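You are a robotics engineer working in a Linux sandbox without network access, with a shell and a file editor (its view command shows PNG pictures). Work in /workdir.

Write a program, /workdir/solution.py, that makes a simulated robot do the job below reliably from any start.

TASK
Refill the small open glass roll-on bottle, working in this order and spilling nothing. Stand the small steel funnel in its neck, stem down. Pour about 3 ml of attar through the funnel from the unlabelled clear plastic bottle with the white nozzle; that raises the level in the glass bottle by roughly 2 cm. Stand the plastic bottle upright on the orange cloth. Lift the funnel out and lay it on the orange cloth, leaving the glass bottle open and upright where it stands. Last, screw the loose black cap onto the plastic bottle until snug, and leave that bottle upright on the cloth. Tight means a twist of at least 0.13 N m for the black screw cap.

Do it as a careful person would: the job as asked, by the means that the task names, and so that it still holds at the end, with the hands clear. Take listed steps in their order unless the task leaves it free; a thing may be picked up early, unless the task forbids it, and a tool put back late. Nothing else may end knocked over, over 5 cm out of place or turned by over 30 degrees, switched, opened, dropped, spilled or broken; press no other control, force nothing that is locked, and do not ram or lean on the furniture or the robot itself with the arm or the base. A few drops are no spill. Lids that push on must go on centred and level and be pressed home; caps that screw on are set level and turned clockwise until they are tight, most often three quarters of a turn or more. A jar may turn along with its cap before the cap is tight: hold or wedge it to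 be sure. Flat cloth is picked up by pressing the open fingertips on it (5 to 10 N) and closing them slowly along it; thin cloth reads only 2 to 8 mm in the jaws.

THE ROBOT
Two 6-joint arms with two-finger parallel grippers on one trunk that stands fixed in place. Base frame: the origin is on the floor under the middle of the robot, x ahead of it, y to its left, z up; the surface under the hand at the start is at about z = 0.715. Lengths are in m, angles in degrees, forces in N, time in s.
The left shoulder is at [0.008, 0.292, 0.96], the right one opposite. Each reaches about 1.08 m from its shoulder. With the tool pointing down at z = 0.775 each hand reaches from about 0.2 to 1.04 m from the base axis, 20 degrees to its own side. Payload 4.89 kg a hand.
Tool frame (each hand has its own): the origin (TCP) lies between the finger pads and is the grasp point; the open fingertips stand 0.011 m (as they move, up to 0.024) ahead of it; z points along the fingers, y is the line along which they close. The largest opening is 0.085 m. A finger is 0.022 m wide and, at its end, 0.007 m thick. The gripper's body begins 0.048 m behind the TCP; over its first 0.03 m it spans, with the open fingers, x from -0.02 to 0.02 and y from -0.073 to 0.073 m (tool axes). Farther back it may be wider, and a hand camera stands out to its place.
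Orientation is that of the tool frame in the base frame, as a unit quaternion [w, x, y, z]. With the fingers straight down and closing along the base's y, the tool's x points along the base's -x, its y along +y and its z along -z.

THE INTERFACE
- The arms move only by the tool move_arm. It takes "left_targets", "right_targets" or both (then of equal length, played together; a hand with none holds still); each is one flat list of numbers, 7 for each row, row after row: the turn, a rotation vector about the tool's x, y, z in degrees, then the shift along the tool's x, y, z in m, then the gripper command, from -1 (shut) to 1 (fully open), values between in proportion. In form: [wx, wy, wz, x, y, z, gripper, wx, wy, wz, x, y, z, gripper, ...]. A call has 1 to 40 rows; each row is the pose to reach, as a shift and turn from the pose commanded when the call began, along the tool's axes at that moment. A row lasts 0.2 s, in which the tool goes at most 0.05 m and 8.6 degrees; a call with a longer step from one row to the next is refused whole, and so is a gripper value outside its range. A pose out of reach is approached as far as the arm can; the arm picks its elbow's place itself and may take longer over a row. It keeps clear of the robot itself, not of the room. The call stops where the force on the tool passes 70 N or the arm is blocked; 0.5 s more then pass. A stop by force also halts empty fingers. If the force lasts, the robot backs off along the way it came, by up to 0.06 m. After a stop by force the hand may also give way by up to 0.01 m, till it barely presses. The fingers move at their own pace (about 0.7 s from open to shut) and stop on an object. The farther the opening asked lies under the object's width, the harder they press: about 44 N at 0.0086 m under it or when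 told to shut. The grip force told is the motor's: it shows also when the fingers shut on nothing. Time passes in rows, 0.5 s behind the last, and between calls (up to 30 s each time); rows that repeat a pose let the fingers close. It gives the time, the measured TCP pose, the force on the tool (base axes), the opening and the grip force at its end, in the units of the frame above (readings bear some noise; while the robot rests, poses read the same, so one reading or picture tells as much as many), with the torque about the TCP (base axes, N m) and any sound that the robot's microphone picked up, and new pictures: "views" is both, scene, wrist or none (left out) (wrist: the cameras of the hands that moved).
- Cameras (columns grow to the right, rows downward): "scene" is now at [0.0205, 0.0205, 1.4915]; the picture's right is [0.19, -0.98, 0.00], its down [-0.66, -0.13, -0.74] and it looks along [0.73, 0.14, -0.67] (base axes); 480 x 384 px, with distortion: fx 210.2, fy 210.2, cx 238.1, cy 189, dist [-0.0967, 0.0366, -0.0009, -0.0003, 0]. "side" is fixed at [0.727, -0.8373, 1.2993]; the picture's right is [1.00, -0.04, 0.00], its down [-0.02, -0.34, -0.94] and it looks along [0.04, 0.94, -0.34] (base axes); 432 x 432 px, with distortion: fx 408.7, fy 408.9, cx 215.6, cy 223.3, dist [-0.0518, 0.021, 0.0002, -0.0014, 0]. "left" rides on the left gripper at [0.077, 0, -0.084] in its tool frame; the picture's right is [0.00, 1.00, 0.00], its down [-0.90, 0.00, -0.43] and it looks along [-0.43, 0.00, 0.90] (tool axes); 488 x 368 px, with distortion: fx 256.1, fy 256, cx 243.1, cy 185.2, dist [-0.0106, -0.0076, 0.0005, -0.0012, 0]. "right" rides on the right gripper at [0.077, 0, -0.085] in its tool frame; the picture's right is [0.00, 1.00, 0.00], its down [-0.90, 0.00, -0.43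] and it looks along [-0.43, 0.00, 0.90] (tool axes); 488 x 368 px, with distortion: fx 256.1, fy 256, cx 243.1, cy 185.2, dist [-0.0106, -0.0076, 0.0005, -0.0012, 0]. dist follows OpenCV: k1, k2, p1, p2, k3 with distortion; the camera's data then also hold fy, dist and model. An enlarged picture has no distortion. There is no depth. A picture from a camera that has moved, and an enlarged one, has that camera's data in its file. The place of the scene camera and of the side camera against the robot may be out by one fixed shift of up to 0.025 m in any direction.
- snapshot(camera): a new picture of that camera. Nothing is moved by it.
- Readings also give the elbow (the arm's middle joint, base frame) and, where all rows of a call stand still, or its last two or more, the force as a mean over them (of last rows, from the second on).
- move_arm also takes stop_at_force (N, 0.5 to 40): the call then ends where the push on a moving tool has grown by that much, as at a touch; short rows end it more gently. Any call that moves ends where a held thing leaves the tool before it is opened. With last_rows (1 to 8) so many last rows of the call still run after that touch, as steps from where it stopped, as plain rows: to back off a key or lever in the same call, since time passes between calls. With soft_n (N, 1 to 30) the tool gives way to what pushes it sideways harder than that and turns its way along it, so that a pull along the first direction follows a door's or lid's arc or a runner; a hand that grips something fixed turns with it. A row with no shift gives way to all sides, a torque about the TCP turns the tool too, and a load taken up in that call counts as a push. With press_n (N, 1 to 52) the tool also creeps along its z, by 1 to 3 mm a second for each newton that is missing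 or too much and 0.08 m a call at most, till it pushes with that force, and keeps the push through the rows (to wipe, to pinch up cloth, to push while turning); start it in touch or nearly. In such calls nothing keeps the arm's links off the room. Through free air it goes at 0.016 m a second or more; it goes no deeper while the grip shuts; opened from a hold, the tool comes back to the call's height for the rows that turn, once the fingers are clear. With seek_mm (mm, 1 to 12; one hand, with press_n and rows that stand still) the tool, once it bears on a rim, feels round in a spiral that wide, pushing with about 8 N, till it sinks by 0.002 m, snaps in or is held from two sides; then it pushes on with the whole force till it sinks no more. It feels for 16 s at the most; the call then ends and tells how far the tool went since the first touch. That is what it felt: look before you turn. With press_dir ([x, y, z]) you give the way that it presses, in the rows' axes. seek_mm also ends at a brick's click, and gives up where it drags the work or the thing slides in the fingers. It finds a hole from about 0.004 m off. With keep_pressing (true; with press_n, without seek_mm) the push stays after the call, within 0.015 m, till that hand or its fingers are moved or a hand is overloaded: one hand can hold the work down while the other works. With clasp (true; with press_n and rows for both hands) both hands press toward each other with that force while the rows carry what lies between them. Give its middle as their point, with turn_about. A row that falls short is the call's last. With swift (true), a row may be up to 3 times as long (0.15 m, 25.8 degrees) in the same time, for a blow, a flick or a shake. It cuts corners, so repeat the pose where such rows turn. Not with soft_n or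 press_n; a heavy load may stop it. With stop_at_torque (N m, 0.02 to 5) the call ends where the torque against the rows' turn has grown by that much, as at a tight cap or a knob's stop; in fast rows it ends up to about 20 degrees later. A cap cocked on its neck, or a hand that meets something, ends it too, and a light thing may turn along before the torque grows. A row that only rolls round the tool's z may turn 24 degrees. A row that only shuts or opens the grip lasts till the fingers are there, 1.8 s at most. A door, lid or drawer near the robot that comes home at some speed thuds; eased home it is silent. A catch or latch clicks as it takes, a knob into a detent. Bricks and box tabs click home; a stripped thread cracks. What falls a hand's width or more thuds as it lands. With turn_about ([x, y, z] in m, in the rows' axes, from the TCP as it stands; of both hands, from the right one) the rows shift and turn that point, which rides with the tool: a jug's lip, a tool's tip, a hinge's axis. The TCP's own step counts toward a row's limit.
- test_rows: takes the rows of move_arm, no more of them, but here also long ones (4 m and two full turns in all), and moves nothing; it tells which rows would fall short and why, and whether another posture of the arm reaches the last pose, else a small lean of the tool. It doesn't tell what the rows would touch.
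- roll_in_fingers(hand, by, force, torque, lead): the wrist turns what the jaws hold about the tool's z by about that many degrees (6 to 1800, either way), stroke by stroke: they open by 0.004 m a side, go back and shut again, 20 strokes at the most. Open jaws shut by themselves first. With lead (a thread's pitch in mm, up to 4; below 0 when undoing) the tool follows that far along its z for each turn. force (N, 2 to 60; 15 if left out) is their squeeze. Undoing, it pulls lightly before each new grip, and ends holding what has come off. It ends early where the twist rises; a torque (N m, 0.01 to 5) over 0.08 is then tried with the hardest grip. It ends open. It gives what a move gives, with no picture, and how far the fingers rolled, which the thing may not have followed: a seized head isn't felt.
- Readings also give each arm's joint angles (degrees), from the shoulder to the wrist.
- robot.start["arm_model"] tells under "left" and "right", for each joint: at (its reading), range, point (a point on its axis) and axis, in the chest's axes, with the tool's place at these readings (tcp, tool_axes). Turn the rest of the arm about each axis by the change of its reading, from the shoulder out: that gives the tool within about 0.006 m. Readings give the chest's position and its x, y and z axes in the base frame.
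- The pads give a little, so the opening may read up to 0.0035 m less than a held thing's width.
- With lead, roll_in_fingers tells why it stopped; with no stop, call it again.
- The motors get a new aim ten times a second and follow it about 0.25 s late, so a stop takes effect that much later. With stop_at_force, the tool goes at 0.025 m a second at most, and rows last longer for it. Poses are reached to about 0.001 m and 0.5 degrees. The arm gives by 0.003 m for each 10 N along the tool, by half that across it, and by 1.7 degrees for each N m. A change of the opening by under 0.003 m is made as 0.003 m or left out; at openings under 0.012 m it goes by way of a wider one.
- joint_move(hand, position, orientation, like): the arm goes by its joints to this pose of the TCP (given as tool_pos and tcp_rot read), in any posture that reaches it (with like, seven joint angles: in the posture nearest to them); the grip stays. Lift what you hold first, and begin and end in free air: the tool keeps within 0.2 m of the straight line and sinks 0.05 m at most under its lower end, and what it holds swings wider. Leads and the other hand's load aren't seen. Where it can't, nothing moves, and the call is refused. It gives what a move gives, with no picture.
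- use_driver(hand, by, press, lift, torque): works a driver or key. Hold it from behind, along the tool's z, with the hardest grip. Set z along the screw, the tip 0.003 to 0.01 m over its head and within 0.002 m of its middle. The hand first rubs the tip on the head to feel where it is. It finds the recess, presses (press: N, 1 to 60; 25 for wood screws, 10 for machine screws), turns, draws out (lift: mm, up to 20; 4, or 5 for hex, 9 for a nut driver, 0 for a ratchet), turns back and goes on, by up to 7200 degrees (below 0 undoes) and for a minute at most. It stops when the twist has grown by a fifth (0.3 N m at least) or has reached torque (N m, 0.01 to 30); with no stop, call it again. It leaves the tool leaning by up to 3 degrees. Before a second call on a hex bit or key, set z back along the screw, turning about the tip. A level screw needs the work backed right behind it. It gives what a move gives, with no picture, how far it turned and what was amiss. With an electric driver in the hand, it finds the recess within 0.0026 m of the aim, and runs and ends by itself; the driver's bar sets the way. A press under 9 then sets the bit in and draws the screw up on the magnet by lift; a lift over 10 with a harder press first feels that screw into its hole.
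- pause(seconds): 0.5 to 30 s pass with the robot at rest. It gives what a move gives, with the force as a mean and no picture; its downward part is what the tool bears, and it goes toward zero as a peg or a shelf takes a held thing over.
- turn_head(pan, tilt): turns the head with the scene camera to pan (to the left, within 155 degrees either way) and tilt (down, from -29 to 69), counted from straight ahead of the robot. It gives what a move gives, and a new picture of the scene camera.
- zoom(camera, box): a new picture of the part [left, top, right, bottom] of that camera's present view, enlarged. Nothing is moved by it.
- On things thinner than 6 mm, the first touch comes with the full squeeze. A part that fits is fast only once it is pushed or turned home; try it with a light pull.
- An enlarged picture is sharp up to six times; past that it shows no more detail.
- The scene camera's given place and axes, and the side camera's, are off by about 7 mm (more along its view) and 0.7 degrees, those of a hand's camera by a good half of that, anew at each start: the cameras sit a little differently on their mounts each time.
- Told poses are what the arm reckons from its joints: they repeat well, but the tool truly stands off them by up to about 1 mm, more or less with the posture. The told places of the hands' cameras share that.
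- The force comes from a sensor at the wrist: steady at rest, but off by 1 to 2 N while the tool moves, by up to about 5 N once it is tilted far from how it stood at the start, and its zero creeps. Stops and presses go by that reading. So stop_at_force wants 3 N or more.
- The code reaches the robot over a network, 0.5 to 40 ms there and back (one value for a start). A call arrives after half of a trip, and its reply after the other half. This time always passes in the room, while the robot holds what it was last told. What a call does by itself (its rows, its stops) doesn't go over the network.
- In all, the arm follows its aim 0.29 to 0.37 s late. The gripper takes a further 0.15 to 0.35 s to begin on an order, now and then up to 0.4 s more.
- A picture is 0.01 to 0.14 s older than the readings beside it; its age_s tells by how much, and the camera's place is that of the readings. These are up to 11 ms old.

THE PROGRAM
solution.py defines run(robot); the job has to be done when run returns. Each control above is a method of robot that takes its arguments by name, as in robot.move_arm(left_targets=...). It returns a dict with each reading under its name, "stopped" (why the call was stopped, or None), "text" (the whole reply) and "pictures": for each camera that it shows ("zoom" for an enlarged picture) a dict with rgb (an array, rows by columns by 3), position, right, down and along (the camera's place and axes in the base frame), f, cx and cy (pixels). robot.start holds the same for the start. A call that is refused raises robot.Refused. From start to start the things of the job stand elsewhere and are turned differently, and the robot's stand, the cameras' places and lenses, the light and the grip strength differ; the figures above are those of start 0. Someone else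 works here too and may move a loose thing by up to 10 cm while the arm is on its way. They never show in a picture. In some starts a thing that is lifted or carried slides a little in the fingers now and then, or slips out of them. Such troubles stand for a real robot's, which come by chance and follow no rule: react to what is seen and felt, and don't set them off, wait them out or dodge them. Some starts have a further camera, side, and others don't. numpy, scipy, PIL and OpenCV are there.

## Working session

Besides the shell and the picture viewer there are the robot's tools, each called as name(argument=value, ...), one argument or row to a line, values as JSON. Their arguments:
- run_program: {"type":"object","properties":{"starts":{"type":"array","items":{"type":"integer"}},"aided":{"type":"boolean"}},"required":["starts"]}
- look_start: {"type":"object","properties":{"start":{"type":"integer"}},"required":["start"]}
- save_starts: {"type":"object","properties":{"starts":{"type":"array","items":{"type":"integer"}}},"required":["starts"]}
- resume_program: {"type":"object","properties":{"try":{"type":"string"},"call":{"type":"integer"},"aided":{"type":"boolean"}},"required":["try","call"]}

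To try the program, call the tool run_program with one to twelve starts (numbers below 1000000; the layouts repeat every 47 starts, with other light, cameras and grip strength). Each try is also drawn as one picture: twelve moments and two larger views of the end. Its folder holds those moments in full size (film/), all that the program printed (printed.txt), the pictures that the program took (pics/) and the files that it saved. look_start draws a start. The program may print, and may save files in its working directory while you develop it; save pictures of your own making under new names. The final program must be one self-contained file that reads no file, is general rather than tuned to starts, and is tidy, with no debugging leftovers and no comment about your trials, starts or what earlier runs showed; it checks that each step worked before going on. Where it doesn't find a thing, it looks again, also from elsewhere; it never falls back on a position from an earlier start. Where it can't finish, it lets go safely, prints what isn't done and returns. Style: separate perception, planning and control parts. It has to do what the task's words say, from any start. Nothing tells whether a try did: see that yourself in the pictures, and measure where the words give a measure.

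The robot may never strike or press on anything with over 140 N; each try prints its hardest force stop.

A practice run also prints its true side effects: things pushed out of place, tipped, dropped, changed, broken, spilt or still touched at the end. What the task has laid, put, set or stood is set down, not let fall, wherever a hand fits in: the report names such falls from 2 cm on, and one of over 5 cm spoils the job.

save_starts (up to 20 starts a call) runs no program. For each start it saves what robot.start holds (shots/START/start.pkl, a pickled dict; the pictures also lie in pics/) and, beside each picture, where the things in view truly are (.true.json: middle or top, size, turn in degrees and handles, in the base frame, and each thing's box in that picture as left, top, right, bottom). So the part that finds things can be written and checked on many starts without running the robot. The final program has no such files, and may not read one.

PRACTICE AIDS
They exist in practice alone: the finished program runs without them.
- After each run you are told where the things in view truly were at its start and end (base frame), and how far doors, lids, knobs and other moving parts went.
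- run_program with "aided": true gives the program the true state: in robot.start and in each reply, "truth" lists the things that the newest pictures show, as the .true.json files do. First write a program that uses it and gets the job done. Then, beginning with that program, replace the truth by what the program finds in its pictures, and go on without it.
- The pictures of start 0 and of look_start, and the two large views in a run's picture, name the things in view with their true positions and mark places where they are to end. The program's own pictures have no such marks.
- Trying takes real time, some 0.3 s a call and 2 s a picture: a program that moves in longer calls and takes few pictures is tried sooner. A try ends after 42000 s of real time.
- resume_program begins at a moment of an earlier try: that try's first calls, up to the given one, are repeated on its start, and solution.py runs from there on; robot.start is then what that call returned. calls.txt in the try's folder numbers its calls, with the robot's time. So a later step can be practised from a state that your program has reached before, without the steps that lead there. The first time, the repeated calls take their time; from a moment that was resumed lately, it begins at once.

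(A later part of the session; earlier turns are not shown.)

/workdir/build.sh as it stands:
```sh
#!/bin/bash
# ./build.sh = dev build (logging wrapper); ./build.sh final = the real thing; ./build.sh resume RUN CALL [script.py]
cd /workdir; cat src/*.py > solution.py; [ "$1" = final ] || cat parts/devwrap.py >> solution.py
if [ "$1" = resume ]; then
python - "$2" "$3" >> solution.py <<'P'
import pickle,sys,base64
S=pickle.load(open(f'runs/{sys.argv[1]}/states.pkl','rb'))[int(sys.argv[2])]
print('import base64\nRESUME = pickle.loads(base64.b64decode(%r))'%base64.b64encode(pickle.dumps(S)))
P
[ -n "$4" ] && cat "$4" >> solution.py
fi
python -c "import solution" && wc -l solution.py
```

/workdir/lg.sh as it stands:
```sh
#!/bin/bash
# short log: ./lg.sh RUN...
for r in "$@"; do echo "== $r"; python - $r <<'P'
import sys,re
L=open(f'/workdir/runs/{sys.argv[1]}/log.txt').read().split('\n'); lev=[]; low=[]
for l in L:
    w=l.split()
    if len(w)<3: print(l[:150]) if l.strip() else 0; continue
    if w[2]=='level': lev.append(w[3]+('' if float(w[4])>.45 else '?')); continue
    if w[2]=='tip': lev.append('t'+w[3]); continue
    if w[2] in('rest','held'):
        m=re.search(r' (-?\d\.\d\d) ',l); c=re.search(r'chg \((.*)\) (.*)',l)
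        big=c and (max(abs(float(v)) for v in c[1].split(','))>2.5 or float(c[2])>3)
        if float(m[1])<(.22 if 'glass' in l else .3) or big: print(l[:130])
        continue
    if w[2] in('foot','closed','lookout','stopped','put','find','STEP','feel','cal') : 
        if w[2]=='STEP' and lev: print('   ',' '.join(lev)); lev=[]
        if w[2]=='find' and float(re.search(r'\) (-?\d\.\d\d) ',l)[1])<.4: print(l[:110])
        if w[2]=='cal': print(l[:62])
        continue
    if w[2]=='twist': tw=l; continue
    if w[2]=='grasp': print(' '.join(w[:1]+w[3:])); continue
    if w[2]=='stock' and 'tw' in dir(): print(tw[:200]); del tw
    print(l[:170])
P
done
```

```bash
cd /workdir; cat src/c1_kinematics.py; cat parts/devwrap.py
```

```text
# ======================================================================================
# Planning: kinematics and clearances
# ======================================================================================

FULL_OPENING = 0.085
NO_POINTS = np.zeros((0, 3))


class Arm:
    """Closed-form kinematics of one arm. The left arm is the mirror image of the right one."""

    def __init__(self, start, hand):
        model = start["arm_model"][hand]
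        points, axes = np.array(model["point"]), np.array(model["axis"])
        n = unit(axes[1])
        self.mirror = np.array([1.0, -side_of(hand), 1.0])
        self.base = points[0] + start["chest position"]
        self.upper, self.fore = (norm(v - n * (v @ n)) for v in (points[3] - points[1], points[4] - points[3]))
        self.offset = abs((points[5] - points[0]) @ n)
        self.link = abs((points[6] - points[5]) @ unit(axes[5]))
        self.tool = abs((model["tcp"] - points[5]) @ unit(axes[6]))
        self.low, self.high = np.delete(model["range"], 2, 0).T

    def solve(self, pose, flipped):
        """Joint angles that reach the pose, or None."""
        z, x = self.mirror * pose.z, self.mirror * pose.R[:, 0]
        wrist = self.mirror * (pose.p - self.base) - self.tool * z
        radius = math.hypot(wrist[0], wrist[1])
        if radius < 2 * self.offset:
            return None
        q1 = math.atan2(wrist[1], wrist[0]) - math.asin(self.offset / radius)
        ahead, n = np.array([math.cos(q1), math.sin(q1), 0.0]), np.array([-math.sin(q1), math.cos(q1), 0.0])
        link = cross(z, n)
        sine = -norm(link) if flipped else norm(link)
        if abs(sine) < 0.15:
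            return None
        link /= sine
        end = wrist - self.link * link
        out, up = end @ ahead, end[2]
        cosine = (out ** 2 + up ** 2 - self.upper ** 2 - self.fore ** 2) / (2 * self.upper * self.fore)
        if abs(cosine) > 0.998:
            return None
        q3 = math.acos(cosine)
        q2 = math.atan2(out, up) - math.atan2(self.fore * math.sin(q3), self.upper + self.fore * cosine)
        q4 = q2 + q3 + math.pi / 2 - math.atan2(link @ ahead, link[2])
        q = np.degrees([q1, q2, q3, q4, math.atan2(sine, z @ n), math.atan2(cross(x, link) @ z, -link @ x)])
        middle = (self.low[3] + self.high[3]) / 2
        q[3] = middle + wrap(q[3] - middle)
        return q if np.all(q > self.low) and np.all(q < self.high) else None

    def forward(self, q):
        """The tool's pose and the corners of the arm from the shoulder to the wrist."""
        q1, q2, q3, q4, q5, q6 = np.radians(q)
        ahead, n = np.array([math.cos(q1), math.sin(q1), 0.0]), np.array([-math.sin(q1), math.cos(q1), 0.0])
        upper, fore, link = (math.sin(a) * ahead + math.cos(a) * UP for a in (q2, q2 + q3, q2 + q3 - q4 + math.pi / 2))
        z = math.cos(q5) * n + math.sin(q5) * cross(n, link)
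        x = -math.cos(q6) * link - math.sin(q6) * cross(z, link)
        steps = [self.offset * n, self.upper * upper, -self.offset * n, self.fore * fore, self.offset * n,
                 self.link * link, self.tool * z]
        corners = np.cumsum(steps, 0) * self.mirror + self.base
        x, z = self.mirror * x, self.mirror * z
        return Pose(corners[-1], np.column_stack([x, cross(z, x), z])), corners

    def spare(self, q):
        """How much farther the arm could stretch."""
        return self.upper + self.fore - math.sqrt(self.upper ** 2 + self.fore ** 2
                                                  + 2 * self.upper * self.fore * math.cos(math.radians(q[2])))

    def bearing(self, point):
        """The azimuth of the arm's own plane when it reaches for the point."""
        v = self.mirror * (point - self.base)
        return self.mirror[1] * (azimuth_of(v) - math.degrees(math.asin(self.offset / norm(flat(v)))))


# Balls that cover an arm: the link, the place along it and the radius.
ARM_BALLS = np.array([(0, 0.6, 0.06), (0, 0.8, 0.06), (0, 1, 0.07), (1, 1, 0.07), (2, 0.2, 0.05), (2, 0.35, 0.05),
                      (2, 0.5, 0.05), (2, 0.65, 0.05), (2, 0.8, 0.05), (2, 1, 0.06), (3, 0.5, 0.05), (3, 1, 0.06),
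                      (4, 0.5, 0.048), (4, 1, 0.06), (5, 0.17, 0.043)])


def arm_balls(corners):
    link, part = ARM_BALLS[:, 0].astype(int), ARM_BALLS[:, 1:2]
    return corners[link] * (1 - part) + corners[link + 1] * part, ARM_BALLS[:, 2]


@functools.lru_cache(64)
def hand_boxes(opening):
    """Boxes in tool axes that cover the hand, as low and high corners; the fingers come first."""
    y = opening / 2
    s = 0.013 * (1 - (max(opening - 0.008, 0.0) / 0.077) ** 2)
    wide = 0.062 + 0.15 * opening
    boxes = []
    for low, high in (((-0.011, y, s - 0.026), (0.011, y + 0.014, s + 0.011)),
                      ((-0.016, y, s - 0.045), (0.016, y + 0.034, s - 0.026)),
                      ((-0.02, y, -0.05), (0.02, min(y + 0.044, wide), s - 0.045))):
        boxes += [(low, high), ((low[0], -high[1], low[2]), (high[0], -low[1], high[2]))]
    boxes += [((-0.02, -wide, -0.098), (0.02, wide, -0.048)),
              ((-0.036, -0.036, -0.19), (0.036, 0.036, -0.096)),
              ((-0.054, -0.017, -0.122), (-0.03, 0.017, -0.08)),
              ((0.036, -0.014, -0.124), (0.1, 0.014, -0.08))]
    return np.array(boxes).transpose(1, 0, 2)


@functools.lru_cache(64)
def hand_points(opening):
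    """Points all over the hand's boxes."""
    grids = [np.meshgrid(*(np.linspace(a, b, 2 + int((b - a) / 0.022)) for a, b in zip(low, high)))
             for low, high in zip(*hand_boxes(opening))]
    return np.vstack([np.stack(g, -1).reshape(-1, 3) for g in grids])


def box_distance(points, low, high):
    """Signed distance from each point to the nearest box."""
    d = np.maximum(low - points[:, None], points[:, None] - high)
    return (np.sqrt((np.maximum(d, 0) ** 2).sum(2)) + np.minimum(d.max(2), 0)).min(1)


class Limb(namedtuple("Limb", "hand arm seat flipped opening loads")):
    """An arm as it is set: its camera's seat, the wrist's side, the opening and what it holds (shape to pose)."""

    def at(self, pose):
        q = self.arm.solve(pose, self.flipped)
        return None if q is None else Posture(self, q)

    def through(self, poses):
        """Postures along the poses, or None if the arm cannot pass through them smoothly."""
        postures = []
        for pose in poses:
            posture = self.at(pose)
            if posture is None or (postures and np.abs(posture.q - postures[-1].q).max() > 100):
                return None
            postures.append(posture)
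        return postures

    def opened(self, opening):
        return self._replace(opening=opening, loads={})


class Posture:
    """A limb at some joint angles, as balls round the arm and boxes round the hand."""

    def __init__(self, limb, q):
        self.limb, self.q = limb, q
        self.pose, corners = limb.arm.forward(q)
        self.centres, self.radii = arm_balls(corners)
        self.hull = self.pose.at(np.vstack([hand_points(limb.opening),
                                            *(pose.at(shape.surface) for shape, pose in limb.loads.items())]))

    def distance(self, points, radii=0.0):
        """The gap to some points or balls, exact up to some centimetres."""
        gap = ((cdist(points, self.centres) - self.radii).min(1) - radii).min(initial=0.1)
        local = self.pose.local(points)
        near = np.linalg.norm(local + 0.07 * UP, axis=1) < 0.17 + radii
        gaps = box_distance(local[near], *hand_boxes(self.limb.opening))
        for shape, pose in self.limb.loads.items():
            gaps = np.minimum(gaps, shape.distance(pose.local(local[near])))
        return min(gap, (gaps - (radii[near] if np.ndim(radii) else radii)).min(initial=0.1))

    def gap_to(self, rival):
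        return min(min(a.distance(b.hull), a.distance(b.centres, b.radii)) for a, b in ((self, rival), (rival, self)))

    def easy(self):
        """Whether the joints have travel to spare for corrections."""
        q, arm = self.q, self.limb.arm
        return q[2] > 13 and 17 < abs(q[4]) < 163 and np.all(q > arm.low + 5) and np.all(q < arm.high - 5)

    def strain(self):
        """A cost, in mm of clearance, for a nearly stretched arm and for a wrist near its limits."""
        return (250 * max(0.0, 0.04 - self.limb.arm.spare(self.q)) + 0.03 * abs(abs(self.q[4]) - 90)
                + 0.1 * max(0.0, abs(abs(self.q[4]) - 90) - 50) + 0.02 * max(0.0, abs(self.q[5]) - 100))


# ---------------------------------------------------------------- development only
import pickle, time, traceback, sys
TRUE_NAMES = {GLASS: 'roll-on bottle', FUNNEL: 'small steel funnel', PLASTIC: 'plain plastic bottle', CAP: 'black screw cap'}
LOG = []
class Recorder:
    def __init__(self, robot):
        self.robot, self.start, self.Refused, self.calls, self.truth, self.time = robot, robot.start, robot.Refused, [], {}, 0
        self.eat(robot.start)
    def eat(self, r):
        self.time = r.get('time', self.time)
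        for t in r.get('truth', []):
            if 'centre' in t and t['name'] in TRUE_NAMES.values() and t['centre'][2] > 0.82 and 0.7 < t['centre'][0] < 1.15 and abs(t['centre'][1]) < 0.3: self.truth[t['name']] = (len(self.calls), t)
    def __getattr__(self, name):
        def call(**kw):
            try: r = getattr(self.robot, name)(**kw)
            except self.robot.Refused as e:
                self.calls.append((name, kw, str(e))); raise
            if r.get('drop'): return r
            self.calls.append((name, kw, {k: ({c: {a: b for a, b in p.items() if a != 'rgb'} for c, p in v.items()} if k == 'pictures' else v) for k, v in r.items()}))
            self.eat(r)
            extra = [l for l in r.get('text', '').split('\n') if 'sound' in l or 'heard' in l]
            if extra: log('SOUND', extra)
            if r.get('stopped'): log('stopped', r['stopped'][:70])
            return r
        return call
def log(*a):
    LOG.append('%d %.0fs ' % (len(REC.calls), REC.time) + ' '.join(str(x) for x in a))
def mm(v): return '(' + ','.join('%.1f' % (1000 * x) for x in v) + ')'
def err(shape, pose):
    n, t = REC.truth.get(TRUE_NAMES[shape], (0, None))
    if t is None or n < len(REC.calls) - 30: return mm(pose.p) + ' t%.1f' % pose.tilt
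    return 'err' + mm(pose.along(0.046 if shape is PLASTIC else shape.height / 2) - t['centre']) + ' t%.1f/%s' % (pose.tilt, t['tilt']) + ('' if n >= len(REC.calls) - 1 else ' old')
def desc(m):
    z = m.pose.z; return '%s%s az%d p%d r%d m%.0f' % (m.limb.hand[0], 'F' if m.limb.flipped else '', azimuth_of(z), angle_between(z, -UP), 180 * (m.pose.R[2, 0] > 0), m.merit)
def hook(owner, name, after=None, before=None):
    f = owner[name] if isinstance(owner, dict) else getattr(owner, name)
    @functools.wraps(f)
    def g(*a, **k):
        if before: before(*a, **k)
        r = f(*a, **k)
        if after: after(r, *a, **k)
        return r
    if isinstance(owner, dict): owner[name] = g
    else: setattr(owner, name, g)
G = globals(); QUIET = [0]
def quiet(d): QUIET[0] += d
hook(G, 'find', before=lambda *a: quiet(1), after=lambda r, s, *a: (quiet(-1), log(' find', s.name, a[-1], '%.2f' % r[1], r[0] and err(s, r[0]))))
hook(G, 'refit_resting', after=lambda r, s, p, v, *a: len(v) > 4 and r[1] > s.sure or log(' rest', s.name, ''.join(x.name[0] for x in v[:3]), '%.2f' % r[1], err(s, r[0])))
hook(G, 'fit_held', after=lambda r, s, p, t, v, *a: log(' held', s.name, ''.join(x.name[0] for x in v), '%.2f' % r[1], err(s, r[0]), 'chg', mm(t.R.T @ (r[0].p - p.p)), '%.1f' % angle_between(p.z, r[0].z)))
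hook(G, 'attar_level', after=lambda r, *a: log(' level %.1f %.3f' % (1000 * r[0], r[1])))
hook(G, 'foot_error', after=lambda r, *a: log('  foot', mm(r)))
hook(Job, 'tip', before=lambda j, h, p, t: t > j.held(h).tilt and log(' tip', t))
hook(Bench, 'restand', before=lambda b, g, *a: log('RESTAND', g.shape.name))
hook(G, 'calibrate', after=lambda r, *a: log('cal', mm(r[1].min(0)), mm(r[1].max(0)), len(r[1]), *[mm(f.p) + str(np.degrees(f.rotvec()).round(2)) for f in r[0].values()]))
hook(G, 'find_all', after=lambda r, *a: log('stock', *[s.name[:3] + err(s, p) for s, p in r[0].items()], 'litter', len(r[1]) // 2))
hook(Bench, 'grasp', before=lambda b, g, m: log('grasp', g.shape.name, desc(m)), after=lambda r, b, g, m: log(' closed', b.rig.opening(m.limb.hand), b.rig.reading[m.limb.hand + '_grip_force'], b.rig.force(m.limb.hand)))
hook(Bench, 'put', before=lambda b, h, m: log('put', desc(m), mm(m.pose.p)))
hook(Planner, 'lookout', after=lambda r, *a: log('lookout', r and desc(r)))
hook(Rig, 'feel', after=lambda r, g, h, *a: log(' feel', r, mm(g.pose(h).p), g.force(h)))
TW = []
hook(Rig, 'twist', after=lambda r, g, h, a: TW.append(r))
def twists(*a):
    if TW: log('  twist own', ' '.join('%d' % (100 * (t - TW[0])) for t in TW[2::2]), '| holder', ' '.join('%d' % (100 * (TW[1] - t)) for t in TW[3::2])); TW.clear()
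hook(Rig, 'grip', before=lambda g, h, o: twists() if o > 0.03 else None)
MOVES = {}
def moved_things(_, rec, r):
    for t in r.get('truth', []):
        if t['name'] in TRUE_NAMES.values() and REC is rec and rec.truth.get(t['name'], (0, 0))[1] is t:
            old = MOVES.get(t['name']); MOVES[t['name']] = t; j = JOB[0]
            if old and j and norm(np.array(old['centre']) - t['centre']) > 0.004 and not any(TRUE_NAMES[h.grip.shape] == t['name'] for h in j.holds.values()): log('TRUTH', t['name'], old['centre'], '->', t['centre'], t['tilt'])
INHAND = {}
def slid(_, rec, r):
    j = JOB[0]
    if REC is not rec or not j or 'left_tcp_rot' not in r: return
    for h in HANDS:
        hold = j.holds.get(h); n, t = rec.truth.get(TRUE_NAMES[hold.grip.shape], (0, None)) if hold else (0, None)
        if not hold or j.rig.asked[h] > hold.grip.width: INHAND.pop(h, 0)
        elif t and n == len(rec.calls):
            w, *xyz = r[h + '_tcp_rot']; c = Pose(r[h + '_tool_pos'], Rotation.from_quat([*xyz, w]).as_matrix()).local(t['centre'])
            if h in INHAND and norm(c - INHAND[h]) > 0.003: log('SLID', t['name'], mm(c - INHAND[h]), 'tilt', t['tilt'], 'open', r[h + '_opening'])
            INHAND[h] = c
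hook(Recorder, 'eat', after=slid)
REC = None
hook(Recorder, 'eat', after=moved_things)
hook(Job, 'next_step', after=lambda r, j: log('STEP', r and r.__name__, 'cpu %.0f' % time.process_time()))
FITS = []
def P(p): return (p.p, p.R)
def keep(kind, r, s, p, tool, v, th, a):
    if not QUIET[0]: FITS.append(dict(kind=kind, n=len(REC.calls), shape=s.name, prior=P(p), tool=tool and P(tool), things={k.name: P(x) for k, x in th.items()}, args=a, pose=P(r[0]), score=r[1],
        views=[(x.index, x.name, P(x.camera), [(P(h), o) for h, o in x.hands]) for x in v], truth={k: t for k, (n, t) in REC.truth.items() if n >= len(REC.calls) - 1}))
hook(Rig, 'enlarged', after=lambda r, *a: setattr(r, 'index', len(REC.calls) - 1))
hook(G, 'refit_resting', after=lambda r, s, p, v, th, *a: keep('rest', r, s, p, None, v, th, a))
hook(G, 'fit_held', after=lambda r, s, p, t, v, th, *a: keep('held', r, s, p, t, v, th, a))
hook(G, 'attar_level', after=lambda r, v, g, *a: keep('level', (g, r), GLASS, g, None, [v], {}, a))
STATES = {}; JOB = [None]; RESUME = None; experiment = None
GRIPS = {k: v for k, v in G.items() if isinstance(v, Grip)}
def snapshot():
    j = JOB[0]
    if j is None or j.planner is None: return
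    p, r = j.planner, j.rig
    STATES[len(REC.calls)] = dict(planner=(p.middle, p.half, {k.name: P(v) for k, v in p.things.items()}, p.litter), fixes={k: P(v) for k, v in r.fixes.items()}, seats={k: P(v) for k, v in r.seats.items()},
        aims={k: P(v) for k, v in r.aims.items()}, asked=dict(r.asked), holds={h: ([k for k, g in GRIPS.items() if g is v.grip][0], P(v.in_hand)) for h, v in j.holds.items()},
        flags={k: v for k, v in vars(j).items() if k not in ('rig', 'planner', 'holds') and isinstance(v, (int, float, bool, type(None), np.floating))},
        lenses={c: {**{k: v for k, v in l.items() if k != 'rgb'}, 'shape': l['rgb'].shape} for c, l in r.lenses.items()})
def lenses_back(j, robot):
    if RESUME: robot.start = {**robot.start, 'pictures': {c: {**l, 'rgb': np.zeros(l['shape'], np.uint8)} for c, l in RESUME['lenses'].items()}}
def restore(_, j, robot):
    JOB[0] = j
    if not RESUME: return
    S, r, by = RESUME, j.rig, {s.name: s for s in SHAPES}
    m, h, th, li = S['planner']; j.planner = Planner(m, h, {by[k]: Pose(*v) for k, v in th.items()}, li)
    for k in ('fixes', 'seats', 'aims'): setattr(r, k, {a: Pose(*b) for a, b in S[k].items()})
    r.asked = S['asked']; j.holds = {h: Hold(GRIPS[g], Pose(*p)) for h, (g, p) in S['holds'].items()}; vars(j).update(S['flags'])
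    if experiment: j.run = lambda: experiment(j)
hook(Job, '__init__', before=lenses_back, after=restore)
hook(Rig, 'call', before=lambda *a, **k: snapshot())
_init = Trouble.__init__
Trouble.__init__ = lambda self, *a: (log('TROUBLE', *a), _init(self, *a))[1]
real_run = run
def run(robot):
    global REC
    REC = Recorder(robot)
    try: real_run(REC)
    except Exception: log(traceback.format_exc()[-1500:]); print('CRASH', LOG[-1][-200:])
    snapshot()
    print(len(REC.calls), 'calls', sum(c[0] == 'zoom' for c in REC.calls), 'pics', '%.0fs' % REC.time, 'cpu %.0f' % time.process_time(), sep=' | ')
    if type(robot).__name__ != 'Replay':
        open('log.txt', 'w').write('\n'.join(LOG) + '\n')
        pickle.dump((robot.start, REC.calls), open('rec.pkl', 'wb')); pickle.dump(FITS, open('fits.pkl', 'wb')); pickle.dump(STATES, open('states.pkl', 'wb'))
```

```bash
cd /workdir; cat moves.py; ./build.sh; python -c "
print([(s, s%47) for s in (1001,20417,333333,480021,77777,654321,912345,5150,123456,240819)])"
```

```text
"""python moves.py RUNS : jumps of any thing in the truth that no hand was near"""
import pickle,sys,numpy as np,collections
for run in sys.argv[1:]:
    s,c=pickle.load(open(f'runs/{run}/rec.pkl','rb')); seen=collections.defaultdict(list); out=[]; tool={}; prev={}
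    for k,r in enumerate([s]+[x[2] for x in c]):
        if isinstance(r,str): continue
        prev=dict(tool); tool.update({h:np.array(r[h+'_tool_pos']) for h in('left','right') if h+'_tool_pos' in r})
        names=collections.Counter(t['name'] for t in r.get('truth',[]))
        for t in r.get('truth',[]):
            p=np.array(t.get('centre',t.get('top',[0,0,0]))); L=seen[t['name']]
            if L and min(np.linalg.norm(p-q) for q in L)>.006:
                near=min(np.linalg.norm(p-q) for q in [*tool.values(),*prev.values()])
                d=min(L,key=lambda q:np.linalg.norm(p-q))
                if near>.07 and t['name'] not in('gold cap','attar stock bottle','tester card','white nozzle') and np.linalg.norm(p-d)<.15 and (p[2]>.83 or names[t['name']]==1 and t['name'] not in('black screw cap','roller plug')): out.append((k,t['name'],d.tolist(),p.tolist()))
            L.append(p)
    if out: print(run,out[:3])
1972 solution.py
[(1001, 14), (20417, 19), (333333, 9), (480021, 10), (77777, 39), (654321, 34), (912345, 28), (5150, 27), (123456, 34), (240819, 38)]
```

run_program(
  starts=[1001,20417,333345,480045,77777,654321,912347,5150],
)

```text
start 1001: the program ran to its end; ended at 589 s after 341 calls; force stops 0; side effects: none; picture: runs/028_start1001/film.png
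truly, at the start (base frame, m): small steel funnel middle [0.778, 0.013, 0.865], turned 123.0 degrees; roll-on bottle middle [0.809, -0.052, 0.878], turned 100.0 degrees; cloth-covered stand middle [0.871, -0.037, 0.78], turned -90.0 degrees; plain plastic bottle middle [0.877, 0.086, 0.891], turned -149.0 degrees; orange cloth top [0.875, -0.045, 0.845], turned -90.0 degrees; black screw cap middle [0.77, 0.33, 0.808], turned -87.0 degrees; white nozzle middle [0.877, 0.086, 0.937], turned -149.0 degrees; black screw cap middle [0.8, 0.42, 0.808], turned -88.0 degrees; gold cap middle [0.6, 0.352, 0.73], turned -90.0 degrees; gold cap middle [0.575, 0.36, 0.73], turned -90.0 degrees; gold cap middle [0.55, 0.352, 0.73], turned -90.0 degrees; roller plug middle [0.587, 0.273, 0.725], turned 81.0 degrees; roller plug middle [0.564, 0.272, 0.725], turned 40.0 degrees; roller plug middle [0.596, 0.249, 0.725], turned 14.0 degrees; roller plug middle [0.555, 0.25, 0.725], turned 107.0 degrees; gold cap middle [0.59, 0.381, 0.73], turned -90.0 degrees
truly, at the end (base frame, m): small steel funnel middle [0.85, -0.115, 0.857], turned 19.0 degrees; roll-on bottle middle [0.809, -0.052, 0.878], turned 100.0 degrees; cloth-covered stand middle [0.871, -0.037, 0.78], turned -90.0 degrees; plain plastic bottle middle [0.815, 0.082, 0.891], turned -153.0 degrees; orange cloth top [0.875, -0.045, 0.845], turned -90.0 degrees; black screw cap middle [0.77, 0.33, 0.808], turned -87.0 degrees; black screw cap middle [0.8, 0.42, 0.808], turned -88.0 degrees; black screw cap middle [0.815, 0.082, 0.939], turned -165.0 degrees; white nozzle middle [0.815, 0.082, 0.937], turned -153.0 degrees; black screw cap middle [0.77, 0.51, 0.808], turned -90.0 degrees; attar stock bottle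 middle [0.77, 0.33, 0.761], turned -87.0 degrees; attar stock bottle middle [0.8, 0.42, 0.761], turned -88.0 degrees; gold cap middle [0.6, 0.352, 0.73], turned -90.0 degrees; white screw cap middle [0.77, 0.645, 0.833], turned -75.0 degrees; gold cap middle [0.59, 0.381, 0.73], turned -90.0 degrees; attar stock bottle middle [0.77, 0.51, 0.761], turned -90.0 degrees
truly, parts that move: syringe plunger slides from 0 (shut) to 58 (open) mm: -0 at the start, -0 to -0 on the way, -0 at the end; atomiser button slides from 0 (shut) to 6 (open) mm: -0 at the start, -0 to -0 on the way, -0 at the end; oil pump slides from 0 (shut) to 13 (open) mm: -0 at the start, -0 to -0 on the way, -0 at the end
341 | calls | 107 | pics | 589s | cpu 54

start 20417: the program ran to its end; ended at 591 s after 337 calls; force stops 0; side effects: none; picture: runs/028_start20417/film.png
truly, at the start (base frame, m): small steel funnel middle [0.993, -0.14, 0.865], turned -41.0 degrees; roll-on bottle middle [0.851, 0.057, 0.878], turned -17.0 degrees; cloth-covered stand middle [0.921, 0.013, 0.78], turned -90.0 degrees; plain plastic bottle middle [0.879, 0.114, 0.891], turned 58.0 degrees; orange cloth top [0.925, 0.005, 0.845], turned -90.0 degrees; white nozzle middle [0.879, 0.114, 0.937], turned 58.0 degrees
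truly, at the end (base frame, m): small steel funnel middle [0.967, -0.103, 0.857], turned -167.0 degrees; roll-on bottle middle [0.851, 0.057, 0.878], turned -17.0 degrees; cloth-covered stand middle [0.921, 0.013, 0.78], turned -90.0 degrees; plain plastic bottle middle [0.851, -0.075, 0.891], turned 90.0 degrees; orange cloth top [0.925, 0.005, 0.845], turned -90.0 degrees; black screw cap middle [0.82, 0.38, 0.808], turned -87.0 degrees; black screw cap middle [0.85, 0.47, 0.808], turned -88.0 degrees; black screw cap middle [0.82, 0.56, 0.808], turned -90.0 degrees; attar stock bottle middle [0.82, 0.38, 0.761], turned -87.0 degrees; gold cap middle [0.65, 0.402, 0.73], turned -90.0 degrees; gold cap middle [0.625, 0.41, 0.73], turned -90.0 degrees; gold cap middle [0.64, 0.431, 0.73], turned -90.0 degrees; roller plug middle [0.637, 0.323, 0.725], turned 81.0 degrees; gold cap middle [0.6, 0.402, 0.73], turned -90.0 degrees; roller plug middle [0.646, 0.299, 0.725], turned 14.0 degrees; gold cap middle [0.61, 0.431, 0.73], turned -90.0 degrees
truly, parts that move: syringe plunger slides from 0 (shut) to 58 (open) mm: -0 at the start, -0 to -0 on the way, -0 at the end; atomiser button slides from 0 (shut) to 6 (open) mm: -0 at the start, -0 to -0 on the way, -0 at the end; oil pump slides from 0 (shut) to 13 (open) mm: -0 at the start, -0 to -0 on the way, -0 at the end
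337 | calls | 104 | pics | 591s | cpu 59

start 333345: the program ran to its end; ended at 529 s after 267 calls; force stops 0; side effects: none; picture: runs/028_start333345/film.png
truly, at the start (base frame, m): small steel funnel middle [0.922, -0.128, 0.865], turned -150.0 degrees; roll-on bottle middle [0.899, 0.022, 0.878], turned -77.0 degrees; cloth-covered stand middle [0.971, 0.013, 0.78], turned -90.0 degrees; plain plastic bottle middle [0.977, 0.118, 0.891], turned 84.0 degrees; orange cloth top [0.975, 0.005, 0.845], turned -90.0 degrees
truly, at the end (base frame, m): small steel funnel middle [1.01, 0.106, 0.857], turned 36.0 degrees; roll-on bottle middle [0.899, 0.022, 0.878], turned -78.0 degrees; cloth-covered stand middle [0.971, 0.013, 0.78], turned -90.0 degrees; plain plastic bottle middle [0.927, -0.105, 0.891], turned 88.0 degrees; orange cloth top [0.975, 0.005, 0.845], turned -90.0 degrees; atomiser button middle [0.89, -0.39, 0.813], slid to -0.0 (shut 0.0, open 0.006); black screw cap middle [0.927, -0.105, 0.942], turned -126.0 degrees; white nozzle middle [0.927, -0.105, 0.937], turned 88.0 degrees; small glass beaker middle [0.69, -0.38, 0.744], turned -90.0 degrees; oil pump middle [1.026, -0.515, 0.904], slid to -0.0 (shut 0.0, open 0.013); rose water atomiser middle [0.89, -0.39, 0.758], turned -90.0 degrees; sponge middle [0.71, -0.495, 0.728]; tester card middle [0.68, -0.24, 0.715], turned -95.0 degrees
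truly, parts that move: syringe plunger slides from 0 (shut) to 58 (open) mm: -0 at the start, -0 to -0 on the way, -0 at the end; atomiser button slides from 0 (shut) to 6 (open) mm: -0 at the start, -0 to -0 on the way, -0 at the end; oil pump slides from 0 (shut) to 13 (open) mm: -0 at the start, -0 to -0 on the way, -0 at the end
267 | calls | 102 | pics | 529s | cpu 58

start 480045: the program ran to its end; ended at 787 s after 417 calls; force stops 0; side effects: none; picture: runs/028_start480045/film.png
truly, at the start (base frame, m): small steel funnel middle [0.964, -0.151, 0.865], turned 146.0 degrees; roll-on bottle middle [0.954, -0.043, 0.878], turned 173.0 degrees; cloth-covered stand middle [0.971, 0.013, 0.78], turned -90.0 degrees; plain plastic bottle middle [1.025, 0.108, 0.891], turned -47.0 degrees; orange cloth top [0.975, 0.005, 0.845], turned -90.0 degrees
truly, at the end (base frame, m): small steel funnel middle [0.986, 0.117, 0.857], turned 3.0 degrees; roll-on bottle middle [0.954, -0.043, 0.878], turned 173.0 degrees; cloth-covered stand middle [0.971, 0.013, 0.78], turned -90.0 degrees; plain plastic bottle middle [0.91, -0.1, 0.891], turned -54.0 degrees; orange cloth top [0.975, 0.005, 0.845], turned -90.0 degrees; black screw cap middle [0.87, 0.38, 0.808], turned -87.0 degrees; black screw cap middle [0.9, 0.47, 0.808], turned -88.0 degrees; gold cap middle [0.7, 0.402, 0.73], turned -90.0 degrees; gold cap middle [0.675, 0.41, 0.73], turned -90.0 degrees; gold cap middle [0.65, 0.402, 0.73], turned -90.0 degrees; gold cap middle [0.69, 0.431, 0.73], turned -90.0 degrees; gold cap middle [0.66, 0.431, 0.73], turned -90.0 degrees; roller plug middle [0.687, 0.323, 0.725], turned 81.0 degrees; roller plug middle [0.664, 0.322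, 0.725], turned 40.0 degrees; roller plug middle [0.696, 0.299, 0.725], turned 14.0 degrees; roller plug middle [0.655, 0.3, 0.725], turned 107.0 degrees
truly, parts that move: syringe plunger slides from 0 (shut) to 58 (open) mm: -0 at the start, -0 to -0 on the way, -0 at the end; atomiser button slides from 0 (shut) to 6 (open) mm: -0 at the start, -0 to -0 on the way, -0 at the end; oil pump slides from 0 (shut) to 13 (open) mm: -0 at the start, -0 to -0 on the way, -0 at the end
417 | calls | 100 | pics | 787s | cpu 64

start 77777: the program ran to its end; ended at 604 s after 337 calls; force stops 0; side effects: none; picture: runs/028_start77777/film.png
truly, at the start (base frame, m): small steel funnel middle [0.866, -0.09, 0.865], turned 76.0 degrees; roll-on bottle middle [0.896, 0.052, 0.878], turned -140.0 degrees; cloth-covered stand middle [0.921, -0.037, 0.78], turned -90.0 degrees; plain plastic bottle middle [0.948, 0.12, 0.89], turned -173.0 degrees; orange cloth top [0.925, -0.045, 0.845], turned -90.0 degrees
truly, at the end (base frame, m): small steel funnel middle [0.941, -0.13, 0.857], turned -42.0 degrees; roll-on bottle middle [0.896, 0.052, 0.878], turned -140.0 degrees; cloth-covered stand middle [0.921, -0.037, 0.78], turned -90.0 degrees; plain plastic bottle middle [0.858, -0.069, 0.891], turned -157.0 degrees; orange cloth top [0.925, -0.045, 0.845], turned -90.0 degrees; black screw cap middle [0.82, 0.33, 0.808], turned -87.0 degrees; black screw cap middle [0.85, 0.42, 0.808], turned -88.0 degrees; black screw cap middle [0.82, 0.51, 0.808], turned -90.0 degrees; attar stock bottle middle [0.82, 0.33, 0.761], turned -87.0 degrees; gold cap middle [0.65, 0.352, 0.73], turned -90.0 degrees; gold cap middle [0.64, 0.381, 0.73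], turned -90.0 degrees; gold cap middle [0.625, 0.36, 0.73], turned -90.0 degrees; gold cap middle [0.61, 0.381, 0.73], turned -90.0 degrees; gold cap middle [0.6, 0.352, 0.73], turned -90.0 degrees; attar stock bottle middle [0.85, 0.42, 0.761], turned -88.0 degrees; steel cap dish middle [0.625, 0.36, 0.723], turned -90.0 degrees
truly, parts that move: syringe plunger slides from 0 (shut) to 58 (open) mm: -0 at the start, -0 to -0 on the way, -0 at the end; atomiser button slides from 0 (shut) to 6 (open) mm: -0 at the start, -0 to -0 on the way, -0 at the end; oil pump slides from 0 (shut) to 13 (open) mm: -0 at the start, -0 to -0 on the way, -0 at the end
337 | calls | 104 | pics | 604s | cpu 49

start 654321: the program ran to its end; ended at 735 s after 408 calls; force stops 0; side effects: none; picture: runs/028_start654321/film.png
truly, at the start (base frame, m): small steel funnel middle [0.964, -0.151, 0.865], turned 146.0 degrees; roll-on bottle middle [0.954, -0.043, 0.878], turned 173.0 degrees; cloth-covered stand middle [0.971, 0.013, 0.78], turned -90.0 degrees; plain plastic bottle middle [1.025, 0.108, 0.891], turned -47.0 degrees; orange cloth top [0.975, 0.005, 0.845], turned -90.0 degrees
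truly, at the end (base frame, m): small steel funnel middle [0.912, 0.003, 0.857], turned -72.0 degrees; roll-on bottle middle [0.954, -0.043, 0.878], turned 173.0 degrees; cloth-covered stand middle [0.971, 0.013, 0.78], turned -90.0 degrees; plain plastic bottle middle [0.912, 0.122, 0.891], turned -54.0 degrees; orange cloth top [0.975, 0.005, 0.845], turned -90.0 degrees; black screw cap middle [0.87, 0.38, 0.808], turned -87.0 degrees; black screw cap middle [0.912, 0.122, 0.939], turned 172.0 degrees; white nozzle middle [0.912, 0.122, 0.937], turned -54.0 degrees; black screw cap middle [0.9, 0.47, 0.808], turned -88.0 degrees; gold cap middle [0.7, 0.402, 0.73], turned -90.0 degrees; gold cap middle [0.675, 0.41, 0.73], turned -90.0 degrees; gold cap middle [0.65, 0.402, 0.73], turned -90.0 degrees; gold cap middle [0.69, 0.431, 0.73], turned -90.0 degrees; gold cap middle [0.66, 0.431, 0.73], turned -90.0 degrees; roller plug middle [0.687, 0.323, 0.725], turned 81.0 degrees; roller plug middle [0.664, 0.322, 0.725], turned 40.0 degrees
truly, parts that move: syringe plunger slides from 0 (shut) to 58 (open) mm: -0 at the start, -0 to -0 on the way, -0 at the end; atomiser button slides from 0 (shut) to 6 (open) mm: -0 at the start, -0 to -0 on the way, -0 at the end; oil pump slides from 0 (shut) to 13 (open) mm: -0 at the start, -0 to -0 on the way, -0 at the end
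408 | calls | 102 | pics | 735s | cpu 57

start 912347: the program ran to its end; ended at 638 s after 348 calls; force stops 0; side effects: none; picture: runs/028_start912347/film.png
truly, at the start (base frame, m): small steel funnel middle [1.016, -0.148, 0.865], turned -96.0 degrees; roll-on bottle middle [0.84, -0.025, 0.878], turned 44.0 degrees; cloth-covered stand middle [0.921, 0.013, 0.78], turned -90.0 degrees; plain plastic bottle middle [0.901, 0.163, 0.891], turned 71.0 degrees; orange cloth top [0.925, 0.005, 0.845], turned -90.0 degrees; roller plug middle [0.605, 0.3, 0.725], turned 107.0 degrees; roller plug middle [0.614, 0.322, 0.725], turned 40.0 degrees; gold cap middle [0.6, 0.402, 0.73], turned -90.0 degrees; steel plug dish middle [0.625, 0.305, 0.723], turned -90.0 degrees; roller plug middle [0.637, 0.323, 0.725], turned 81.0 degrees; roller plug middle [0.646, 0.299, 0.725], turned 14.0 degrees
truly, at the end (base frame, m): small steel funnel middle [0.913, -0.07, 0.857], turned 161.0 degrees; roll-on bottle middle [0.84, -0.025, 0.878], turned 45.0 degrees; cloth-covered stand middle [0.921, 0.013, 0.78], turned -90.0 degrees; plain plastic bottle middle [0.851, 0.108, 0.891], turned 69.0 degrees; orange cloth top [0.925, 0.005, 0.845], turned -90.0 degrees; atomiser button middle [0.84, -0.39, 0.813], slid to -0.0 (shut 0.0, open 0.006); oil pump middle [0.976, -0.515, 0.904], slid to -0.0 (shut 0.0, open 0.013); small glass beaker middle [0.64, -0.38, 0.744], turned -90.0 degrees; rose water atomiser middle [0.84, -0.39, 0.758], turned -90.0 degrees; sponge middle [0.66, -0.495, 0.728]; tester card middle [0.63, -0.24, 0.715], turned -95.0 degrees
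truly, parts that move: syringe plunger slides from 0 (shut) to 58 (open) mm: -0 at the start, -0 to -0 on the way, -0 at the end; atomiser button slides from 0 (shut) to 6 (open) mm: -0 at the start, -0 to -0 on the way, -0 at the end; oil pump slides from 0 (shut) to 13 (open) mm: -0 at the start, -0 to -0 on the way, -0 at the end
348 | calls | 106 | pics | 638s | cpu 63

start 5150: the program ran to its end; ended at 600 s after 340 calls; force stops 0; side effects: none; picture: runs/028_start5150/film.png
truly, at the start (base frame, m): small steel funnel middle [0.868, -0.017, 0.865], turned 169.0 degrees; roll-on bottle middle [0.862, 0.046, 0.878], turned -132.0 degrees; cloth-covered stand middle [0.921, 0.063, 0.78], turned -90.0 degrees; plain plastic bottle middle [0.881, 0.167, 0.891], turned -116.0 degrees; orange cloth top [0.925, 0.055, 0.845], turned -90.0 degrees
truly, at the end (base frame, m): small steel funnel middle [0.968, 0.136, 0.857], turned -96.0 degrees; roll-on bottle middle [0.862, 0.046, 0.878], turned -132.0 degrees; cloth-covered stand middle [0.921, 0.063, 0.78], turned -90.0 degrees; plain plastic bottle middle [0.849, -0.043, 0.891], turned -86.0 degrees; orange cloth top [0.925, 0.055, 0.845], turned -90.0 degrees; atomiser button middle [0.84, -0.34, 0.813], slid to -0.0 (shut 0.0, open 0.006); oil pump middle [0.976, -0.465, 0.904], slid to -0.0 (shut 0.0, open 0.013); black screw cap middle [0.849, -0.043, 0.939], turned 173.0 degrees; small glass beaker middle [0.64, -0.33, 0.744], turned -90.0 degrees; white nozzle middle [0.849, -0.043, 0.937], turned -86.0 degrees; rose water atomiser middle [0.84, -0.34, 0.758], turned -90.0 degrees; sponge middle [0.66, -0.445, 0.728]
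truly, parts that move: syringe plunger slides from 0 (shut) to 58 (open) mm: -0 at the start, -0 to -0 on the way, -0 at the end; atomiser button slides from 0 (shut) to 6 (open) mm: -0 at the start, -0 to -0 on the way, -0 at the end; oil pump slides from 0 (shut) to 13 (open) mm: -0 at the start, -0 to -0 on the way, -0 at the end
340 | calls | 105 | pics | 600s | cpu 55
```

```bash
cd /workdir; ./lg.sh $(cd runs; ls -d 028_*) 2>&1 | grep -v ' cal \| stock ' | cut -c1-200; tail -32 runs/028_start333345/log.txt | cut -c1-200
```

```text
== 028_start1001
30 funnel r az15 p45 r0 m32
59 plastic bottle lF az-14 p79 r180 m17
    9.2 t60 t78 9.2 t84 10.0? 10.0? t87 9.8? 9.8 t93 9.8 t99 9.8 t105 8.2? 8.4? t108 15.6? 15.4? t108 19.2 t108 24.6 t108 27.2 t108 29.2
169 funnel r az15 p44 r0 m28
188 cap r az59 p15 r0 m26
207 plastic bottle lF az-49 p87 r180 m11
319 542s   twist own 24 | holder 23
== 028_start20417
30 funnel r az14 p44 r0 m32
60 plastic bottle lF az-59 p79 r180 m6
    9.0 t60 t78 8.8 t84 8.8 t90 9.0 t96 9.0 t102 8.8 t108 12.4? 12.4? t108 17.0 t108 21.0 t108 24.6 t108 26.4 t108 27.8
166 funnel r az15 p34 r0 m24
181 336s  held funnel r 0.45 (974.0,-94.2,873.8) t63.2 chg (-6.3,-1.3,-3.7) 5.0
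186 cap r az0 p14 r0 m15
204 plastic bottle lF az-42 p87 r180 m12
315 540s   twist own 18 22 | holder 22 25
== 028_start333345
31 funnel l az-30 p46 r0 m32
60 plastic bottle lF az-30 p79 r180 m14
    9.8 t60 t78 9.6 t84 9.6 t90 9.6 t96 9.8 t102 9.8 t108 12.6? 12.6? t108 15.4 t111 21.2 t111 26.2 t111 28.4
158 funnel l az-15 p35 r0 m22
180 cap l az-59 p45 r0 m6
199 plastic bottle rF az40 p88 r180 m9
245 475s   twist own 7 15 16 21 20 22 28 19 21 21 22 21 26 28 27 33 29 33 | holder 6 -2 4 9 3 1 1 8 0 1 7 6 4 1 0 -1 -3 -1
== 028_start480045
30 funnel r az14 p45 r0 m32
59 plastic bottle lF az-14 p80 r180 m12
    10.6 t60 t78 10.6 t84 10.6 t90 10.6 t96 10.6 t102 10.6 t108 14.0? 14.2? t108 19.2 t108 24.8 t108 28.6 t108 30.6
156 funnel l az-59 p45 r0 m22
179 cap r az14 p35 r0 m18
196 plastic bottle lF az-39 p87 r180 m9
395 732s   twist own -2 0 4 16 16 17 25 22 | holder 8 12 15 22 20 20 24 22
== 028_start5150
30 funnel r az43 p44 r0 m31
59 plastic bottle lF az-29 p80 r180 m16
    9.6 t60 t78 9.6 t84 9.6 t90 9.6 t96 9.6 t102 9.6 t108 8.0? 8.0? t111 14.6? 14.6? t111 19.2 t111 23.8 t111 26.6 t111 28.6
164 funnel l az-14 p45 r0 m24
186 cap l az29 p15 r0 m24
203 plastic bottle rF az47 p87 r180 m9
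318 550s   twist own 5 4 7 11 7 7 4 4 8 10 9 3 3 9 15 18 16 16 17 20 17 20 18 23 22 25 23 24 24 25 | holder 0 -1 0 -1 0 4 1 0 5 6 5 6 2 6 6 4 12 14 15 15 16 17 19 19 21 24 22 22 24 23
== 028_start654321
30 funnel r az14 p45 r0 m32
59 plastic bottle lF az-15 p80 r180 m11
    9.8 t60 t78 9.8 t84 9.8 t90 9.6 t96 9.8 t102 9.8 t108 13.6? 13.6? t108 17.8 t108 22.6 t108 26.8 t108 28.6
157 funnel r az15 p45 r0 m25
178 cap r az74 p45 r0 m7
196 plastic bottle lF az-39 p88 r180 m12
386 682s   twist own 11 5 13 13 23 26 24 23 27 27 | holder 0 2 10 14 13 11 14 18 17 17
== 028_start77777
31 funnel l az-31 p44 r0 m32
60 plastic bottle lF az-45 p73 r180 m12
    9.8 t60 t78 9.8 t84 9.8 t90 9.8 t96 9.8 t102 9.8 t108 12.2? 12.2? t108 16.8 t108 21.0 t108 24.8 t108 26.2 t111 28.8? 28.8?
163 funnel r az28 p46 r0 m27
184 cap r az44 p15 r0 m18
202 plastic bottle lF az-40 p88 r180 m12
315 553s   twist own 18 19 21 22 22 | holder 28 29 27 25 33
== 028_start912347
30 funnel r az14 p45 r0 m32
59 plastic bottle lF az-15 p80 r180 m16
    9.4 t60 t78 9.4 t84 9.4 t90 9.4 t96 9.4 t102 9.4 t108 11.8? 11.8? t108 15.8 t108 19.4 t108 23.6 t108 26.4 t108 27.2 t111 29.8
169 funnel r az15 p47 r0 m28
189 cap l az-29 p15 r0 m13
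207 plastic bottle rF az21 p87 r180 m10
326 584s   twist own 4 2 6 5 7 7 6 3 8 8 8 5 6 7 7 8 10 12 13 14 17 16 15 16 18 17 18 19 21 23 22 24 25 23 24 | holder 1 2 0 -1 2 5 9 10 7 10 13 12 9 17 16 17 18 22 24 19 22 24 25 15 19 16 18 20 20 21
184 373s  rest glass bottle l 0.32 (898.5,21.0,844.7) t0.1
184 373s  rest plastic bottle l 0.35 (927.8,-104.4,844.7) t0.1
184 373s  rest funnel l 0.53 (1023.5,91.9,847.5) t67.4
186 374s  rest cap l 0.58 (942.0,55.1,844.1) t0.1
188 376s  rest cap l 0.59 (942.0,55.2,844.3) t0.2
190 377s  rest cap l 0.59 (942.2,55.1,844.3) t0.4
192 379s  rest cap l 0.58 (942.2,55.1,844.5) t0.4
194 380s  rest cap l 0.58 (942.2,54.7,844.3) t0.5
196 383s  closed 0.0255 26.4 [-0.2  0.9 -0.3]
198 386s  held cap l 0.48 (941.2,54.2,869.2) t0.4 chg (0.1,-1.0,0.2) 0.4
199 390s grasp plastic bottle rF az40 p88 r180 m9
203 400s  rest glass bottle r 0.35 (900.1,21.1,845.4) t0.1
203 400s  rest plastic bottle r 0.49 (930.5,-103.5,844.7) t0.1
203 400s  rest funnel r 0.51 (1026.7,94.7,848.7) t67.6
205 401s  rest plastic bottle r 0.50 (930.5,-103.7,844.8) t0.1
207 403s  rest plastic bottle r 0.52 (930.1,-103.9,845.2) t0.2
209 404s  rest plastic bottle r 0.48 (928.9,-104.6,845.7) t0.2
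211 406s  rest plastic bottle r 0.44 (928.6,-105.1,846.2) t0.2
213 408s  rest plastic bottle r 0.40 (928.8,-104.8,845.8) t0.2
215 411s  closed 0.0444 21.0 [ 0.9 -0.9  1.9]
217 411s  rest plastic bottle lr 0.39 (929.0,-104.7,845.8) t0.3
217 411s  held cap lr 0.50 (928.1,-102.9,961.7) t0.5 chg (-0.3,-0.1,-0.3) 0.6
217 411s   foot (-0.0,-0.0,0.0)
220 413s  rest plastic bottle lr 0.38 (929.2,-104.9,844.5) t0.2
220 413s  held cap lr 0.53 (929.1,-104.7,952.3) t1.3 chg (1.0,0.0,0.4) 0.8
220 413s   foot (0.0,0.0,0.0)
222 422s stopped stopped in row 35 (left hand): the force on the tool changed by as muc
222 422s  feel True (922.2,-98.4,956.2) [0.1 1.1 0.7]
245 475s   twist own 7 15 16 21 20 22 28 19 21 21 22 21 26 28 27 33 29 33 | holder 6 -2 4 9 3 1 1 8 0 1 7 6 4 1 0 -1 -3 -1
250 492s STEP None cpu 51
265 515s stock cap(926.8,-105.3,927.7) t1.0 pla(926.8,-105.5,844.3) t0.3 gla(898.8,21.5,844.4) t0.1 fun(1024.9,94.3,848.4) t68.3 litter 10
267 529s STEP None cpu 58
```

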